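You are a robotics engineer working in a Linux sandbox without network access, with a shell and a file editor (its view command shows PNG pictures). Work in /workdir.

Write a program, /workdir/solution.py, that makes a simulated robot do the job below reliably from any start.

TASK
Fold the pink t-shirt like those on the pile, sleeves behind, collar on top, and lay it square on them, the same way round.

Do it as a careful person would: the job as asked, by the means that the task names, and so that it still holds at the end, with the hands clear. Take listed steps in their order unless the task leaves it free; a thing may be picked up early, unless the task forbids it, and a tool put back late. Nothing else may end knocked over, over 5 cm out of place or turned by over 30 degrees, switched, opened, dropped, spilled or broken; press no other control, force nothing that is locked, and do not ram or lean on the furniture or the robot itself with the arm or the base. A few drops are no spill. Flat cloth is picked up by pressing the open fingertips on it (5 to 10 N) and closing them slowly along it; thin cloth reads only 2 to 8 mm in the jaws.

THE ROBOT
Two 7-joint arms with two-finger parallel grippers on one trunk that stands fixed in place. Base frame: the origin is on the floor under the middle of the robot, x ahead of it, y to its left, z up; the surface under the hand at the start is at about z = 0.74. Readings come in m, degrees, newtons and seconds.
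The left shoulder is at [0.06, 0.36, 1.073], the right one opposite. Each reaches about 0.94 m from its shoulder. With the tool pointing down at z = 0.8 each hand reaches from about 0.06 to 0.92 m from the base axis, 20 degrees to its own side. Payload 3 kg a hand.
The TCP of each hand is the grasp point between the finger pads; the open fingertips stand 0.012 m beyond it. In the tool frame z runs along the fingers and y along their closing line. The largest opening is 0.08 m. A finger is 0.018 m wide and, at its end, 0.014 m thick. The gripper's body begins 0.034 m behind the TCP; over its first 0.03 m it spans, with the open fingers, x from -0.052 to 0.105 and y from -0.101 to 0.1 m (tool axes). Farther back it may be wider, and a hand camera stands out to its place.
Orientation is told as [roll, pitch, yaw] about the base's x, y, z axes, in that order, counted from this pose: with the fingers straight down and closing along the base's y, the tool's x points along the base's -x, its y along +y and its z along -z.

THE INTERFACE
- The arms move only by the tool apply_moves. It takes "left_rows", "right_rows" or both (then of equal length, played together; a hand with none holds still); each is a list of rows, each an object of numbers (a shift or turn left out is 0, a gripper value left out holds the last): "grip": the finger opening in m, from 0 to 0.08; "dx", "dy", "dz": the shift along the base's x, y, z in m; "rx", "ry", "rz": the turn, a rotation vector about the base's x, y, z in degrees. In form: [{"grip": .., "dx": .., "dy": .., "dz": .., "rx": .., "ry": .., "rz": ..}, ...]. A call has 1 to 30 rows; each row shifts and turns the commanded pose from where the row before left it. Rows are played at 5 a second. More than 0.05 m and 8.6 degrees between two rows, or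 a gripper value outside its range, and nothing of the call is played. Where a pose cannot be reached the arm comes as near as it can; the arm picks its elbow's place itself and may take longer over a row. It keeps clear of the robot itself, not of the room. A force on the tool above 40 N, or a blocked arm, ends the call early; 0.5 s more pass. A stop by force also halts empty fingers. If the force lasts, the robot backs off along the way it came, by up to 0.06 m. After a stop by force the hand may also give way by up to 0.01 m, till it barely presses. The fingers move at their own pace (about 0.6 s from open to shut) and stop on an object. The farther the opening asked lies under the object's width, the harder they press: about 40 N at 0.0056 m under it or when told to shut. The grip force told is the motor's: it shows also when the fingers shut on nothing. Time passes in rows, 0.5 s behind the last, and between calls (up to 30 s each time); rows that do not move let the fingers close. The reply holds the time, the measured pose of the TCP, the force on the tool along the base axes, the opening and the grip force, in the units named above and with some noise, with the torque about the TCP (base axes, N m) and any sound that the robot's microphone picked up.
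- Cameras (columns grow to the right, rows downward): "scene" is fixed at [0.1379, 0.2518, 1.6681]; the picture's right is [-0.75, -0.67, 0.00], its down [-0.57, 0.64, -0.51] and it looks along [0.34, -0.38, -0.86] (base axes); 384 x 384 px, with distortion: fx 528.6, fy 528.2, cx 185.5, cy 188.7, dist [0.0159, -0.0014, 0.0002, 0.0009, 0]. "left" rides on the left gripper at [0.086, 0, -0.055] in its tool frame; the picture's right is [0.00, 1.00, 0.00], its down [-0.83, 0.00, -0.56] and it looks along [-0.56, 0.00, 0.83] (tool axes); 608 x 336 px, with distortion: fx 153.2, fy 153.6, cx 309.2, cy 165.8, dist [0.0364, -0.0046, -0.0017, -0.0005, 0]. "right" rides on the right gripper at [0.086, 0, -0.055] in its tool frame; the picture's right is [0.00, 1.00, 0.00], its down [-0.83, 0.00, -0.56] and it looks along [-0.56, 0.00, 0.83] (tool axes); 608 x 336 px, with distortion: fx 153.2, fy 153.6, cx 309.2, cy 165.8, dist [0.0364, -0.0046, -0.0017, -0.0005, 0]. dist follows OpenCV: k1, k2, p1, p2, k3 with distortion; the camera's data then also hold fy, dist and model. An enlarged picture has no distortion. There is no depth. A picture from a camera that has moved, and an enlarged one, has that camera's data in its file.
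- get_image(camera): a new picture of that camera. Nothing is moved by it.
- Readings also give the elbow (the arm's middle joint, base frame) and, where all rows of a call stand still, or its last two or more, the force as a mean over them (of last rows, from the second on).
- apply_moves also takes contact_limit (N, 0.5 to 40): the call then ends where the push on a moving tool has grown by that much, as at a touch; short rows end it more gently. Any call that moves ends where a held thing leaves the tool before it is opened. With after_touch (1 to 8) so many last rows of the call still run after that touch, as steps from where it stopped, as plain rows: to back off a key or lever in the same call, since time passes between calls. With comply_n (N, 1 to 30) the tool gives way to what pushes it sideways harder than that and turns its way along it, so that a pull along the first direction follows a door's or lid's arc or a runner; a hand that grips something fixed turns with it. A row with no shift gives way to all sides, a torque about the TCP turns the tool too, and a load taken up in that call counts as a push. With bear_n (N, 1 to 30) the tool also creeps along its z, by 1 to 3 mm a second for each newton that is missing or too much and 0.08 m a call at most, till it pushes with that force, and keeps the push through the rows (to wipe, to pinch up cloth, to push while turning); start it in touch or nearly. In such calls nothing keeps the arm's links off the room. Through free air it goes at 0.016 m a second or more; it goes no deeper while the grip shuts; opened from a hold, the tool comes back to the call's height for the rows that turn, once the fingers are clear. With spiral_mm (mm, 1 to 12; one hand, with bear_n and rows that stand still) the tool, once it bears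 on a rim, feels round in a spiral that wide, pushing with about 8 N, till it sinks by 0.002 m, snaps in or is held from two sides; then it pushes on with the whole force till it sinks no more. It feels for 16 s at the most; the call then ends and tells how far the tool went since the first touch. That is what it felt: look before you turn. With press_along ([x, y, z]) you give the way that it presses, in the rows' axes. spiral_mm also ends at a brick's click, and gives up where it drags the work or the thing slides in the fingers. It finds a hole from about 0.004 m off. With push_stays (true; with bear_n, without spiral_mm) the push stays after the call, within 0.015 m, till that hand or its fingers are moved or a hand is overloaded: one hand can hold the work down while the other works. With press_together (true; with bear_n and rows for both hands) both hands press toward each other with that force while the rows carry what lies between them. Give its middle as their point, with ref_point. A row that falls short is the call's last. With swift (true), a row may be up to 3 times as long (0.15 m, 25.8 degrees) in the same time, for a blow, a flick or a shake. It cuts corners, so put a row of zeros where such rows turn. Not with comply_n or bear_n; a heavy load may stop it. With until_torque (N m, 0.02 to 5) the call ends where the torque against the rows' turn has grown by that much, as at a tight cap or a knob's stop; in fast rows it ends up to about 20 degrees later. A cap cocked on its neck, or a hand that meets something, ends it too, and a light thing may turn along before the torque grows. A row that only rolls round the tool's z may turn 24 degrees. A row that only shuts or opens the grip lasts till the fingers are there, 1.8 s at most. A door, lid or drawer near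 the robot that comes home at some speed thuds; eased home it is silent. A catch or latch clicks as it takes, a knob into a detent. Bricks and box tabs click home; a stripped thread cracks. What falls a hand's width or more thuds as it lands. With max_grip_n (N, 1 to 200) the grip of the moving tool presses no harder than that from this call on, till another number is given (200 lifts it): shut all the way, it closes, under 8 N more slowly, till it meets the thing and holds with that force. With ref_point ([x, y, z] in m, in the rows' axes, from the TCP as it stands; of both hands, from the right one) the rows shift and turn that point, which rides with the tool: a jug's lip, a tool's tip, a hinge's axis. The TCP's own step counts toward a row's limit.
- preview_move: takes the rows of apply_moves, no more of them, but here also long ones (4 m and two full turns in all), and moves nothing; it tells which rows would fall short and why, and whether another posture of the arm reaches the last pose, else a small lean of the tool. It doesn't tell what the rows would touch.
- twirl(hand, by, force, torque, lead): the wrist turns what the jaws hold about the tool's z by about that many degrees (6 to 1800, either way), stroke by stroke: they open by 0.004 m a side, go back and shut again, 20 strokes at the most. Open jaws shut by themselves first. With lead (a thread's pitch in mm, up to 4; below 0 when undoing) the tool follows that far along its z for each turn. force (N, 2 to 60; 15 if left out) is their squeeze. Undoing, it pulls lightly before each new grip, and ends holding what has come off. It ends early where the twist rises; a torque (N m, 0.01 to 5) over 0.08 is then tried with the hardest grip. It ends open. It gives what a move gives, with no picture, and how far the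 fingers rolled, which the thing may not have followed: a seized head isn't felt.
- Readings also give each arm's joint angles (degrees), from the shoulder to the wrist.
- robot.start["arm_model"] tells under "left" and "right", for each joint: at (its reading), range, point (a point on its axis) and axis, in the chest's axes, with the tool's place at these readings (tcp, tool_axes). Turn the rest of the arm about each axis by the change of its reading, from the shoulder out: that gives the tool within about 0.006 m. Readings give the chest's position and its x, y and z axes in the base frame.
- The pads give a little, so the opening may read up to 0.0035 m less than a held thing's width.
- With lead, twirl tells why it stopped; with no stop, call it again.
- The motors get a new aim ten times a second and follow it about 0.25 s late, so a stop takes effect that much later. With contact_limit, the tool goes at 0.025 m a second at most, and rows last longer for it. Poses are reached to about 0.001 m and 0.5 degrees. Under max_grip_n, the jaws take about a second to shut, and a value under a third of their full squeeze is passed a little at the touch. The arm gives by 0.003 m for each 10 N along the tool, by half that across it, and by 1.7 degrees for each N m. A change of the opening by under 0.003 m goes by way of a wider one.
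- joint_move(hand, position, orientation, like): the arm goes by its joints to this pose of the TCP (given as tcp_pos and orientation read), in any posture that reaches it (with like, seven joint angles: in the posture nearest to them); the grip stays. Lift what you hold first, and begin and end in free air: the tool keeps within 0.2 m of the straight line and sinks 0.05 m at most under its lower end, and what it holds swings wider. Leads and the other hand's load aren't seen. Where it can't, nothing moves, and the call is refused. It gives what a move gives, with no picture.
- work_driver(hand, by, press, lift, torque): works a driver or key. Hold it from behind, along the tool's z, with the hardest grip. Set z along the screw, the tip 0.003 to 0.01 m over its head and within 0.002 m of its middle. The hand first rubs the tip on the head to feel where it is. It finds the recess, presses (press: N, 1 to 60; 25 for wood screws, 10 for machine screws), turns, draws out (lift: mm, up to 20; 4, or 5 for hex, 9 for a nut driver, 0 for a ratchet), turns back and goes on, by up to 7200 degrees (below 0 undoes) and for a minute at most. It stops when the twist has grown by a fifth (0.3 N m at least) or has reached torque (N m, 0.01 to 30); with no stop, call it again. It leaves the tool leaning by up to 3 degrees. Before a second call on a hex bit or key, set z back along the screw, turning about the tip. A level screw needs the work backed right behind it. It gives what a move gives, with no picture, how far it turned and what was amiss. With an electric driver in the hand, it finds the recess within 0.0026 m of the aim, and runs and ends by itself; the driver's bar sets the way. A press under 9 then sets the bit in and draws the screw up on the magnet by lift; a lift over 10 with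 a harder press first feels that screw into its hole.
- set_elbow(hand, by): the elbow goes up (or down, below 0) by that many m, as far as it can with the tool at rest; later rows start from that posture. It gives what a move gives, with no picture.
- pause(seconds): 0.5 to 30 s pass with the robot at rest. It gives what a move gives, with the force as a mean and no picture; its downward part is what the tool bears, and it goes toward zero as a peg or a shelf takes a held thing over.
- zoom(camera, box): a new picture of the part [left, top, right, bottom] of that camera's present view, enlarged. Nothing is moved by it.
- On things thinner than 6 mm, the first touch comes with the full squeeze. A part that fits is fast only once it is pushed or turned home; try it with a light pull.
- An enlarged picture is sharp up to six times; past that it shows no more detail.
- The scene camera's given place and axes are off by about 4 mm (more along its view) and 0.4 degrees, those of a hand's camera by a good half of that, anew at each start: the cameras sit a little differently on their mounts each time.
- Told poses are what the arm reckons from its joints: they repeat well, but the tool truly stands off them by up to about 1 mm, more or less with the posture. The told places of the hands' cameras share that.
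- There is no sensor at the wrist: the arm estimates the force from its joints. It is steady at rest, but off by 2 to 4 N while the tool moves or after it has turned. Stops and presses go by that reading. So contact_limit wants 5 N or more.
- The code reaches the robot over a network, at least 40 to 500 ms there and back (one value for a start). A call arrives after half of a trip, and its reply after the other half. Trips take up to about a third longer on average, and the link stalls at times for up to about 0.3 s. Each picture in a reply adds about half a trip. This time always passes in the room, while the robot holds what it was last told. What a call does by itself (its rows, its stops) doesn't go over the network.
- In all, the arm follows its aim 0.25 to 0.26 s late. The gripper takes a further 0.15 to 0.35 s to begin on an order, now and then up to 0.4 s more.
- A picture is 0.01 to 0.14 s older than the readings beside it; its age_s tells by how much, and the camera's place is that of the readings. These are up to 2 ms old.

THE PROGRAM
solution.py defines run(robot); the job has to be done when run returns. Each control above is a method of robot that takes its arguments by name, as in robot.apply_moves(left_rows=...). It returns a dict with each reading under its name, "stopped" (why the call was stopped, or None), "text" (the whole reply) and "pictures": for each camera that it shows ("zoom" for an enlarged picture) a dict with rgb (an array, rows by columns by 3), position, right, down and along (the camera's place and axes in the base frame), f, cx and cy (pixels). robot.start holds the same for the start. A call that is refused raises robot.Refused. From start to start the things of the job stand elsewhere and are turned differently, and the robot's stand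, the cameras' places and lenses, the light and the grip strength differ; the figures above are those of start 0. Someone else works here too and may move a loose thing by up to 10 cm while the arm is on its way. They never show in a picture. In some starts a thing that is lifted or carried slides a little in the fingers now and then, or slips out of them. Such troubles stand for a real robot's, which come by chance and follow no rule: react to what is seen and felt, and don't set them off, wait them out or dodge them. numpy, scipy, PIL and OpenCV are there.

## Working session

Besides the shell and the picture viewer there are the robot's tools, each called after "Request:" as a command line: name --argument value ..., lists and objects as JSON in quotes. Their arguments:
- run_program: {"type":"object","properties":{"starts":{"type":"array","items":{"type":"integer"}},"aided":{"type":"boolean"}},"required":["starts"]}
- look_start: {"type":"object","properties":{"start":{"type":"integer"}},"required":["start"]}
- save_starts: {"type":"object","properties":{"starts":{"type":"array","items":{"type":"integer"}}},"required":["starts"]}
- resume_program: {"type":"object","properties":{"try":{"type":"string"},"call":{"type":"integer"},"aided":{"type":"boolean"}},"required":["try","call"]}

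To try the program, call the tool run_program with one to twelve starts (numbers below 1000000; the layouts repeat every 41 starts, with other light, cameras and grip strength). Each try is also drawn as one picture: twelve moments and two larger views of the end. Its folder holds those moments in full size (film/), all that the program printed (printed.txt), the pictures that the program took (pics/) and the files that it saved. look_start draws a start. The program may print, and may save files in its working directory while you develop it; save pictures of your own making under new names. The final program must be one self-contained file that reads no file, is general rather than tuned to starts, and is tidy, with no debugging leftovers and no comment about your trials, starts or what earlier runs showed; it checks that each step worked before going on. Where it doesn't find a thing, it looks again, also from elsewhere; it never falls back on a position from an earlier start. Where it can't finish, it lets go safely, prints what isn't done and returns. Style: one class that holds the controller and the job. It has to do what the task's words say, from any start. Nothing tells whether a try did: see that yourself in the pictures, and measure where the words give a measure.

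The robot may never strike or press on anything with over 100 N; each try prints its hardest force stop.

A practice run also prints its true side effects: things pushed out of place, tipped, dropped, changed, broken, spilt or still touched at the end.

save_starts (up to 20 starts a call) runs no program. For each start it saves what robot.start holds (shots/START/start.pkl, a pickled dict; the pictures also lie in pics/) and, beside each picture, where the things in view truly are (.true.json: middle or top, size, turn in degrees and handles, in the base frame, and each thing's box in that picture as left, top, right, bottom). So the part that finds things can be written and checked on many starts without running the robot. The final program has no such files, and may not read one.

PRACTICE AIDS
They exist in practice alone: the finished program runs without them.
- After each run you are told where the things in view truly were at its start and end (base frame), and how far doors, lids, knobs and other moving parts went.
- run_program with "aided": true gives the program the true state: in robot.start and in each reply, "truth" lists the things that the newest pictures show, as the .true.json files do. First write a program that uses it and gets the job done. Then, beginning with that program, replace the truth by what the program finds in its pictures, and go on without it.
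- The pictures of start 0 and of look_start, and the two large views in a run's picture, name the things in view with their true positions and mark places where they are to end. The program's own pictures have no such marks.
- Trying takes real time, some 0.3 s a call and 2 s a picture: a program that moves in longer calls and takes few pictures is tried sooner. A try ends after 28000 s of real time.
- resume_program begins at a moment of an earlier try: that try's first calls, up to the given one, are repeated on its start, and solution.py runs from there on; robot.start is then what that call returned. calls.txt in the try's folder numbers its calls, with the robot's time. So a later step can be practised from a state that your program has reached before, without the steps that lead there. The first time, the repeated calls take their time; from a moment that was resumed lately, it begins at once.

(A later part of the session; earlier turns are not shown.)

View /workdir/m.png

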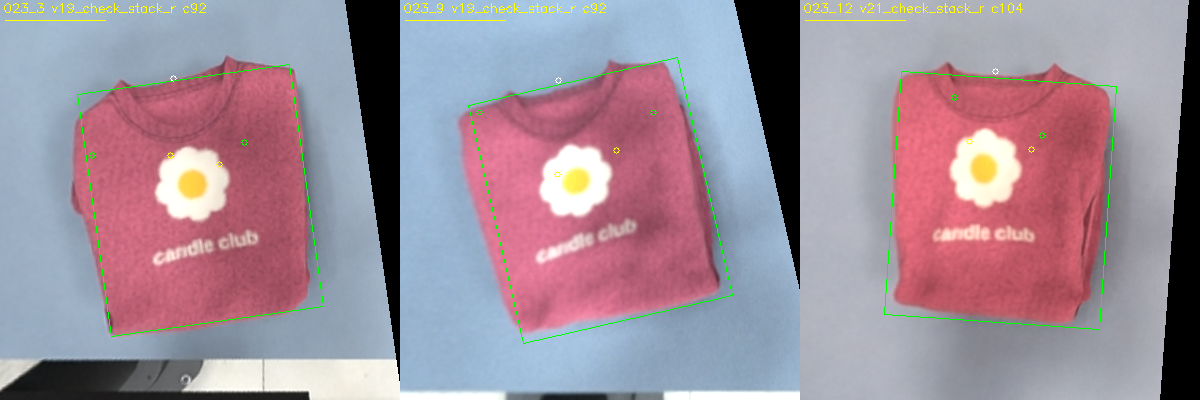

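```bash
cd /workdir && wc -l src/*.py && sed -n 1,420p src/core.py
```

```text
  855 src/core.py
   36 src/dev.py
   29 src/j1.py
   20 src/j2.py
   15 src/j3.py
   21 src/j4.py
   10 src/j5.py
  986 total
"""Spread a crumpled t-shirt, fold it and lay it on the pile of folded ones.

Places and directions in the table's plane are complex numbers, x + iy, in the base frame.
"""
import re
from collections import namedtuple

import cv2
import numpy as np
from scipy import ndimage, optimize
from scipy.spatial.transform import Rotation

LEFT, RIGHT = HANDS = ("left", "right")
SIDE = {LEFT: 1, RIGHT: -1}
SHOULDER = {LEFT: 0.06 + 0.36j, RIGHT: 0.06 - 0.36j}
SHOULDER_Z = 1.073
ARM_LENGTH = 0.705                  # from the shoulder to the wrist, nearly stretched

TABLE_Z = 0.74
TABLE_SIZE = 0.70 + 1.24j
TOUCH_Z = TABLE_Z + 0.0125          # TCP height with the fingertips on the bare table
CLOTH_Z = TABLE_Z + 0.004
PACKET_Z = TABLE_Z + 0.013
PILE_Z = TABLE_Z + 0.06
PILE_HALF = 0.122 + 0.1075j         # half length and half width of a folded shirt
PILE_FLOWER = -0.009 + 0.006j       # its printed flower, seen from its middle
# The folded strip tapers, so that its lower half stays hidden under the upper one.
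TOP_WIDTH, HEM_WIDTH = 0.204, 0.178
# Half of the shirt's top edge, from the collar's middle outward: up the shirt + i across it.
NECKLINE = np.array([0, 0.002 + 0.025j, 0.012 + 0.055j, 0.066j, -0.02 + 0.11j])
# Pairs of places at which to press on the shirt to slide it, from its middle.
PRESSES = np.array([[-0.15, 0.15], [-0.15, 0.05], [-0.05, 0.15],
                    [-0.12 - 0.05j, 0.12 + 0.06j], [-0.12 + 0.05j, 0.12 - 0.06j]])

CELL = 0.002
GRID = np.arange(0.1, 1.2, CELL)[:, None] + 1j * np.arange(-0.8, 0.8, CELL)
CLEAR_VIEW = (114, 0, 504, 214)     # the part of a hand camera's picture above the fingers
WHOLE_VIEW = (0, 0, 608, 336)

# tilt points the way the fingers lean, and its length is the angle in radians.
Aim = namedtuple("Aim", "at z yaw tilt grip", defaults=(0j, None))
# Both hands, span apart; angle is the direction from the right hand to the left one.
# The left hand is higher by slant.
Bar = namedtuple("Bar", "at z angle span slant tilt", defaults=(0.0, 0j))
Frame = namedtuple("Frame", "at axis")
Sight = namedtuple("Sight", "points outline flower")
# One side of the shirt lying free: its hem corner, its sleeve's tip, and the ways up it and out from it.
Flank = namedtuple("Flank", "hem sleeve up out")


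class Setback(Exception):
    """A step did not work out."""


def heading(angle):
    return np.exp(1j * np.radians(angle))


def bearing(vector, around=0.0, period=360.0):
    """The direction in degrees, counted so that it lies nearest to `around`."""
    return (np.angle(vector, deg=True) - around + period / 2) % period - period / 2 + around


def unit(vector):
    return vector / np.maximum(abs(vector), 1e-9)


def least(*values):
    return np.min(np.broadcast_arrays(*values), axis=0)


class ShirtFolder:
    def __init__(self, robot):
        self.robot = robot
        self.state = robot.start
        self.table = None           # near right corner
        self.pile = None            # Frame; the axis points to the collar
        self.up = None              # the way from the hem to the collar, once folding has begun
        self.halved = False         # whether the hem has been folded up
        self.lays = 0               # how often in a row the shirt was laid down by its side
        self.twist = 0.0            # yaw of the hands against the line between them

    # ------------------------------------------------------------------ moving

    @staticmethod
    def rotation(yaw, tilt):
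        return Rotation.from_rotvec([tilt.imag, -tilt.real, 0]) * Rotation.from_euler("z", yaw, degrees=True)

    @staticmethod
    def spare_reach(hand, at, z, tilt):
        """How much farther the arm could stretch in this pose."""
        flat, up = np.sin(abs(tilt)) * unit(tilt), -np.cos(abs(tilt))
        out, rise = at - 0.207 * flat - SHOULDER[hand], z - 0.207 * up - SHOULDER_Z
        along = (out * np.conj(flat)).real + rise * up
        across = np.sqrt(np.maximum(abs(out) ** 2 + rise ** 2 - along ** 2, 0))
        return ARM_LENGTH - np.hypot(along, across - 0.088)

    @staticmethod
    def wrist_bend(distance, z, lean):
        """The wrist's angle in degrees (0 is straight) for a TCP this far out; -90 if the elbow would jam."""
        wrist = distance + 1j * (z - SHOULDER_Z) + (0.207j - 0.088) * np.exp(1j * lean)
        forearm = np.arccos(np.minimum((abs(wrist) ** 2 + 0.0476) / (0.7856 * abs(wrist)), 1))
        return np.where(abs(wrist) > 0.23, np.degrees(np.angle(wrist) - forearm - lean) + 78, -90)

    def within_reach(self, hand, aim):
        """The aim with its lean changed just enough to get there with the wrist still bent."""
        out = aim.at - SHOULDER[hand]
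        changes = np.radians(np.arange(-90, 90, 0.5))
        tilts = aim.tilt + unit(out) * changes
        bend = self.wrist_bend(abs(out), aim.z, (tilts / unit(out)).real)
        fault = np.maximum(-bend, 0) + 1000 * np.maximum(-self.spare_reach(hand, aim.at, aim.z, tilts), 0)
        return aim._replace(tilt=tilts[np.argmin(fault + abs(changes))])

    def leaning(self, hand, at, z, yaw, tilt):
        """An Aim with as much of this tilt as the arm takes with its elbow upright and its wrist at ease."""
        out = at - SHOULDER[hand]
        leans = (tilt / unit(out)).real - np.radians(np.arange(60))
        at_ease = self.wrist_bend(abs(out), z, leans) > 10
        return Aim(at, z, yaw, leans[np.argmax(at_ease)] * unit(out))

    def pose(self, hand):
        x, y, z = self.state[hand + "_tcp_pos"]
        turn = Rotation.from_euler("xyz", self.state[hand + "_orientation"], degrees=True)
        fingers = turn.apply([0, 0, -1])
        tilt = unit(complex(*fingers[:2])) * np.arccos(min(-fingers[2], 1))
        ahead = (self.rotation(0, tilt).inv() * turn).apply([1, 0, 0])
        return Aim(complex(x, y), z, bearing(complex(*ahead[:2]), -80 * SIDE[hand]), tilt)

    def steps(self, hand, start, goal, count):
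        """Shifts and turns that lead from one aim to the next in so many rows."""
        aims = [start] + [
            self.within_reach(hand, Aim(*(a + (b - a) * k / count for a, b in zip(start[:4], goal[:4]))))
            for k in range(1, count + 1)]
        turns = [self.rotation(aim.yaw, aim.tilt) for aim in aims]
        return np.hstack([np.diff([[aim.at.real, aim.at.imag, aim.z] for aim in aims], axis=0),
                          [(b * a.inv()).as_rotvec(degrees=True) for a, b in zip(turns, turns[1:])]])

    def apart(self, way, gap):
        """The aims within reach, and splayed just enough to keep this gap between the wrists."""
        if len(way) == 1:
            return {hand: self.within_reach(hand, aim) for hand, aim in way.items()}
        inward = unit(way[RIGHT].at - way[LEFT].at)
        for splay in np.radians(np.arange(0, 17)):
            aims = {hand: self.within_reach(hand, aim._replace(tilt=aim.tilt + SIDE[hand] * splay * inward))
                    for hand, aim in way.items()}
            left, right = (aims[hand].at - 0.207 * np.sin(abs(aims[hand].tilt)) * unit(aims[hand].tilt)
                           - np.linspace(0, 0.1, 6) * unit(aims[hand].at - SHOULDER[hand]) for hand in HANDS)
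            if abs(left[:, None] - right).min() > gap:
                break
        return aims

    def rows(self, start, goal, speed):
        """The rows from the start's aims to the goal's, each a dict from hand to row."""
        count = 1
        while True:
            steps = {hand: self.steps(hand, start[hand], goal[hand], count) for hand in goal}
            sizes = np.linalg.norm(np.vstack(list(steps.values())).reshape(-1, 2, 3), axis=2)
            excess = (sizes / [speed / 5, 8.5]).max()
            if excess <= 1:
                break
            if count > 200:
                raise Setback("a pose is out of reach")
            count = int(np.ceil(count * excess))
        grips = {hand: {} if aim.grip is None else {"grip": aim.grip} for hand, aim in goal.items()}
        return [{hand: dict(zip(("dx", "dy", "dz", "rx", "ry", "rz"), steps[hand][k].tolist()), **grips[hand])
                 for hand in goal} for k in range(count)]

    def play(self, rows, **options):
        """Run the rows. Returns the index of the one that fell short, if any did."""
        for first in range(0, len(rows), 30):
            self.state = self.robot.apply_moves(
                **{hand + "_rows": [row[hand] for row in rows[first:first + 30]] for hand in rows[0]}, **options)
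            stopped = self.state["stopped"]
            if stopped and "contact_limit" in options and "force" in stopped:
                break
            if stopped:
                raise Setback(stopped)
            short = re.search(r"out of reach\D*(\d+)", self.state["text"])
            if short:
                return first + int(short[1]) - 1
        return None

    def move(self, *ways, speed=0.245, **options):
        """Go through the ways, each a dict from hand to Aim. Where an arm falls short, go on with less lean."""
        hands = [hand for hand in HANDS if any(hand in way for way in ways)]
        for lean, gap in ((1, 0.178), (0.5, 0.2), (0, 0.22)):
            last, rows, ends = {hand: self.pose(hand) for hand in hands}, [], []
            for way in ways:
                goal = self.apart(last | {hand: aim._replace(tilt=lean * aim.tilt) for hand, aim in way.items()}, gap)
                rows += self.rows(last, goal, speed)
                ends.append(len(rows))
                last = goal
            short = self.play(rows, **options)
            if short is None:
                return
            ways = ways[np.searchsorted(ends, short, "right"):]
        raise Setback("a pose was out of reach")

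    def nudge(self, hands, *rows, **options):
        self.play([dict.fromkeys(hands, row) for row in rows], **options)

    def unwind(self):
        """Bring an arm whose elbow or wrist has wandered off back to its upright posture."""
        for hand in HANDS:
            aim = self.pose(hand)
            out = unit(aim.at - SHOULDER[hand])
            elbow = (complex(*self.state[hand + "_elbow"][:2]) - SHOULDER[hand]) / out
            if abs(elbow.imag) > 0.08 or abs(self.state[hand + "_joint angles"][4]) > 70:
                swing = -SIDE[hand] * bearing(out)
                self.state = self.robot.joint_move(
                    hand=hand, position=self.state[hand + "_tcp_pos"], orientation=self.state[hand + "_orientation"],
                    like=[swing, 10, 0, 90, 0, 90, SIDE[hand] * aim.yaw + swing])

    def bar(self):
        left, right = self.pose(LEFT), self.pose(RIGHT)
        return Bar((left.at + right.at) / 2, (left.z + right.z) / 2, bearing(left.at - right.at, 90),
                   abs(left.at - right.at), left.z - right.z)

    def on_bar(self, bar):
        return {hand: self.leaning(hand, bar.at + side * bar.span / 2 * heading(bar.angle),
                                   bar.z + side * bar.slant / 2, bar.angle - 90 - 90 * side + self.twist, bar.tilt)
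                for hand, side in SIDE.items()}

    def carry(self, *bars, **options):
        """Move both hands as one through the bars."""
        ways, last = [], self.bar()
        for bar in bars:
            count = int(abs(bar.angle - last.angle) / 25) + 1
            ways += [self.on_bar(Bar(*(a + (b - a) * k / count for a, b in zip(last, bar))))
                     for k in range(1, count + 1)]
            last = bar
        self.move(*ways, **options)

    # ------------------------------------------------------------------ seeing

    @staticmethod
    def sample(picture, places, z):
        """Red, green and blue at these places of a level plane; NaN outside the picture."""
        rays = np.stack([places.real, places.imag, np.full(places.shape, z)], -1) - picture["position"]
        depth = np.maximum(rays @ picture["along"], 0.01)
        column, row = ((rays @ picture[axis] / depth * picture["f"] + picture[middle]).astype("f4")
                       for axis, middle in (("right", "cx"), ("down", "cy")))
        colours = cv2.remap(picture["rgb"].astype("f4") + 1, column, row, cv2.INTER_LINEAR,
                            borderValue=(np.nan,) * 3)
        return np.moveaxis(colours, -1, 0)

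    @staticmethod
    def cells(places):
        """The places as (column, row) of GRID."""
        offset = (np.asarray(places) - GRID[0, 0]) / CELL
        return np.stack([offset.imag, offset.real], -1).round().astype("i4")

    @staticmethod
    def flowers(red, green, blue):
        """Where the yellow hearts of printed flowers are."""
        yellow = (blue < 0.66 * green) & (green > 0.7 * red) & (red > 0.95 * green)
        labels, count = ndimage.label(ndimage.binary_opening(yellow))
        sizes = np.bincount(labels.ravel()) * CELL ** 2
        return [GRID[labels == k].mean() for k in range(1, count + 1) if 1e-4 < sizes[k] < 1.2e-3]

    def photograph(self, hand, box=CLEAR_VIEW):
        return self.robot.zoom(camera=hand, box=list(box))["pictures"]["zoom"]

    def find_table(self, pictures):
        """The near right corner of the table-sized rectangle that holds the most blue."""
        votes = np.zeros(GRID.shape)
        for picture in pictures:
            red, green, blue = self.sample(picture, GRID, TABLE_Z)
            tint = (green + blue) / (2 * red)
            usual = np.nanpercentile(tint[abs(GRID - 0.62) < 0.28], 75)
            votes += (tint > 0.93 * usual).astype(float) - ((tint < 0.91 * usual) & (tint > 0.62 * usual))
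        size = self.cells(GRID[0, 0] + TABLE_SIZE)
        score = cv2.matchTemplate(votes.astype("f4"), np.ones(size[::-1], "f4"), cv2.TM_CCORR)
        return GRID[np.unravel_index(np.argmax(score), score.shape)]

    def match_folded(self, picture, flower, z):
        """How well a folded shirt fits round this flower, and its Frame."""
        steps = np.arange(-0.14, 0.141, 0.004)
        local = (steps[:, None] + 1j * steps).ravel()
        pattern = ((abs(local.real) > 0.114) | (abs(local.imag) > 0.1)) * 0.5
        from_flower = local - PILE_FLOWER
        pattern[(abs(from_flower.real + 0.066) < 0.007) & (abs(from_flower.imag) < 0.05)] = 1.5
        used = abs(from_flower) > 0.045
        axes = heading(np.arange(0, 360.0))
        red, green, _ = self.sample(picture, flower + axes[:, None] * from_flower[used], z)
        paleness = np.nan_to_num(np.clip(green / red, 0.55, 0.8), nan=0.68)
        pattern = pattern[used] - pattern[used].mean()
        score = paleness @ pattern / (paleness.std(axis=1) * pattern.std() * pattern.size + 1e-9)
        axis = axes[np.argmax(score)]
        return score.max(), Frame(flower - PILE_FLOWER * axis, axis)

    def find_pile(self, picture):
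        matches = [self.match_folded(picture, flower, PILE_Z)
                   for flower in self.flowers(*self.sample(picture, GRID, PILE_Z))]
        score, frame = max(matches, key=lambda match: match[0], default=(0, None))
        return frame if score > 0.55 else None

    def find_shirt(self, picture, z=CLOTH_Z):
        """The largest pink thing beside the pile."""
        red, green, blue = self.sample(picture, GRID, z)
        corners = self.pile.at + self.pile.axis * self.rectangle(PILE_HALF + 0.01 + 0.01j)
        eye, eye_z = complex(*picture["position"][:2]), picture["position"][2]
        shadow = np.r_[corners, eye + (corners - eye) * (eye_z - z) / (eye_z - PILE_Z)]
        pink = ((red > 1.3 * green + 4) & (blue > 0.9 * green) & (red > blue)).astype("u1")
        cv2.fillConvexPoly(pink, cv2.convexHull(self.cells(shadow)), 0)
        pink = cv2.morphologyEx(pink, cv2.MORPH_CLOSE, np.ones((3, 3)))
        pink = cv2.morphologyEx(pink, cv2.MORPH_OPEN, np.ones((3, 3)))
        contours = cv2.findContours(pink, cv2.RETR_EXTERNAL, cv2.CHAIN_APPROX_NONE)[0]
        contour = max(contours, key=cv2.contourArea, default=None)
        if contour is None or cv2.contourArea(contour) * CELL ** 2 < 0.006:
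            return None
        mask = cv2.fillPoly(np.zeros_like(pink), [contour], 1) > 0
        flowers = [at for at in self.flowers(red, green, blue) if mask[tuple(self.cells(at)[::-1])]]
        ring = ndimage.uniform_filter1d(GRID[contour[:, 0, 1], contour[:, 0, 0]], 3, mode="wrap")
        if (np.conj(ring) * np.roll(ring, -1)).imag.sum() < 0:
            ring = ring[::-1]
        run = np.cumsum(abs(ring - np.roll(ring, 1)))
        outline = np.interp(np.arange(run[0], run[-1], CELL), run, ring)
        return Sight(GRID[mask], outline, flowers[0] if flowers else None)

    @staticmethod
    def fit_line(points):
        """The Frame of the line through the points, from first to last, and how far they stray from it."""
        middle = points.mean()
        axis = heading(bearing(((points - middle) ** 2).sum(), 2 * bearing(points[-1] - points[0])) / 2)
        return Frame(middle, axis), ((points - middle) / axis).imag.std()

    def find_flanks(self, sight):
        """Every square corner with straight edges from which one edge leads to a sleeve, the likeliest first."""
        found = []
        for sense in (1, -1):
            ring = sight.outline[::sense]
            bend = sense * bearing((np.roll(ring, -18) - ring) / (ring - np.roll(ring, 18)))
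            for index in np.flatnonzero((bend > 50) & (bend == ndimage.maximum_filter1d(bend, 31, mode="wrap"))):
                path = np.resize(np.roll(ring, -index), max(len(ring), 270))
                side, side_stray = self.fit_line(path[10:105])
                hem, hem_stray = self.fit_line(path[:-75:-1][10:])
                out = -1j * sense * side.axis
                along, across = ((path[:270] - path[0]) / side.axis).real, ((path[:270] - side.at) / out).real
                tip = 130 + np.argmax((across + 0.3 * along)[130:])
                misfit = np.array([side_stray / 0.007, hem_stray / 0.007,
                                   (sense * bearing(hem.axis / side.axis) - 88) / 32,
                                   (across[tip] - 0.095) / 0.06, (along[tip] - 0.34) / 0.07,
                                   (np.roll(bend, -index)[tip % len(ring)] - 90) / 50,
                                   across[105:tip].min() / 0.03, across[105] / 0.025])
                if abs(misfit).max() < 1:
                    found.append(((misfit ** 2).sum(), Flank(path[0], path[tip], side.axis, out)))
        return [flank for _, flank in sorted(found, key=lambda entry: entry[0])]

    @staticmethod
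    def find_collar(sight):
        """The Frame of the stretch of outline most like the collar between its shoulders, and its misfit."""
        edge = np.r_[NECKLINE[:0:-1].conj(), NECKLINE]
        run = np.r_[0, np.cumsum(abs(np.diff(edge)))]
        model = np.interp(np.linspace(0, run[-1], round(run[-1] / CELL)), run, edge)
        ring = sight.outline
        stretches = ring[(np.arange(len(ring))[:, None] + np.arange(len(model))) % len(ring)]
        middles, centred = stretches.mean(axis=1, keepdims=True), model - model.mean()
        axes = unit((stretches - middles) @ centred.conj())[:, None]
        errors = ((stretches - middles) / axes - centred)
        misfit = np.sqrt((abs(errors) ** 2).mean(axis=1) + 4 * (abs(errors[:, 8:] - errors[:, :-8]) ** 2).mean(axis=1))
        best = np.argmin(misfit)
        return Frame(middles[best, 0] - model.mean() * axes[best, 0], axes[best, 0]), misfit[best]

    @staticmethod
    def rectangle(half):
        return np.array([half, -half.conjugate(), -half, half.conjugate()])

    def viewpoint(self, y):
        """A pose from which a hand's camera sees the table's whole depth around this y."""
        near = 0.3 if self.table is None else self.table.real
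        pitch = np.interp(near, [0.22, 0.42], [19, 4])
        return Aim(0.57 + 1j * y, 1.27, 0.0, -np.radians(pitch) + 0j, 0.08)

    def survey(self, z=CLOTH_Z):
        """Look down with both empty hands, note where the pile is and return the shirt's Sight."""
        for shift in (0, -0.12, 0.12):
            over_pile = np.clip(-0.3 if self.pile is None else self.pile.at.imag, -0.42, -0.28)
            self.move({LEFT: self.viewpoint(0.17 + shift), RIGHT: self.viewpoint(over_pile + shift)})
            self.unwind()
            pictures = [self.photograph(hand) for hand in HANDS]
            if self.table is None:
                self.table = self.find_table(pictures)
            pile = self.find_pile(pictures[1]) or self.find_pile(pictures[0])
            self.pile = pile or self.pile
            sight = self.find_shirt(pictures[0], z) if self.pile else None
            if sight:
                return sight
        raise Setback("the shirt or the pile is not to be seen")

    # ------------------------------------------------------------------ room to work

    def off_pile(self, places):
        local = (places - self.pile.at) / self.pile.axis
        along, across = abs(local.real) - PILE_HALF.real, abs(local.imag) - PILE_HALF.imag
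        return np.hypot(np.maximum(along, 0), np.maximum(across, 0)) + np.minimum(np.maximum(along, across), 0)

    def off_walls(self, places):
        gap = self.table + TABLE_SIZE - places
        return np.minimum(gap.real, gap.imag)

    def cloth_room(self, places):
        """How far cloth at these places stays from the pile and the table's edges."""
        inside = places - self.table
        return least(inside.real, inside.imag, self.off_walls(places) - 0.03, self.off_pile(places) - 0.03)

    def hand_room(self, hand, at, z, yaw):
        """How far the gripper stays from the walls, the pile and the robot's own body."""
        room = least(abs(at - SHOULDER[hand]) - 0.345, at.real - 0.27, self.off_walls(at + 0.04j) - 0.13)
        if z < PILE_Z:
            for corner in (0.04 + 0.102j, 0.04 - 0.102j, -0.04 + 0.102j, -0.04 - 0.102j, 0.052,
                           -0.105 + 0.05j, -0.105 - 0.05j, -0.105):
                room = np.minimum(room, self.off_pile(at + corner * heading(yaw)) - 0.012)
        return room

    def free_room(self, hand, at, z, yaw):
        """The room for a pose in which the hand may lean outward, the more the higher it is."""
        lean = np.radians(np.interp(z - TABLE_Z, [0.02, 0.1, 0.3], [15, 40, 60]))
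        spare = self.spare_reach(hand, at, z, lean * unit(at - SHOULDER[hand]))
        return np.minimum(self.hand_room(hand, at, z, yaw), spare)
```

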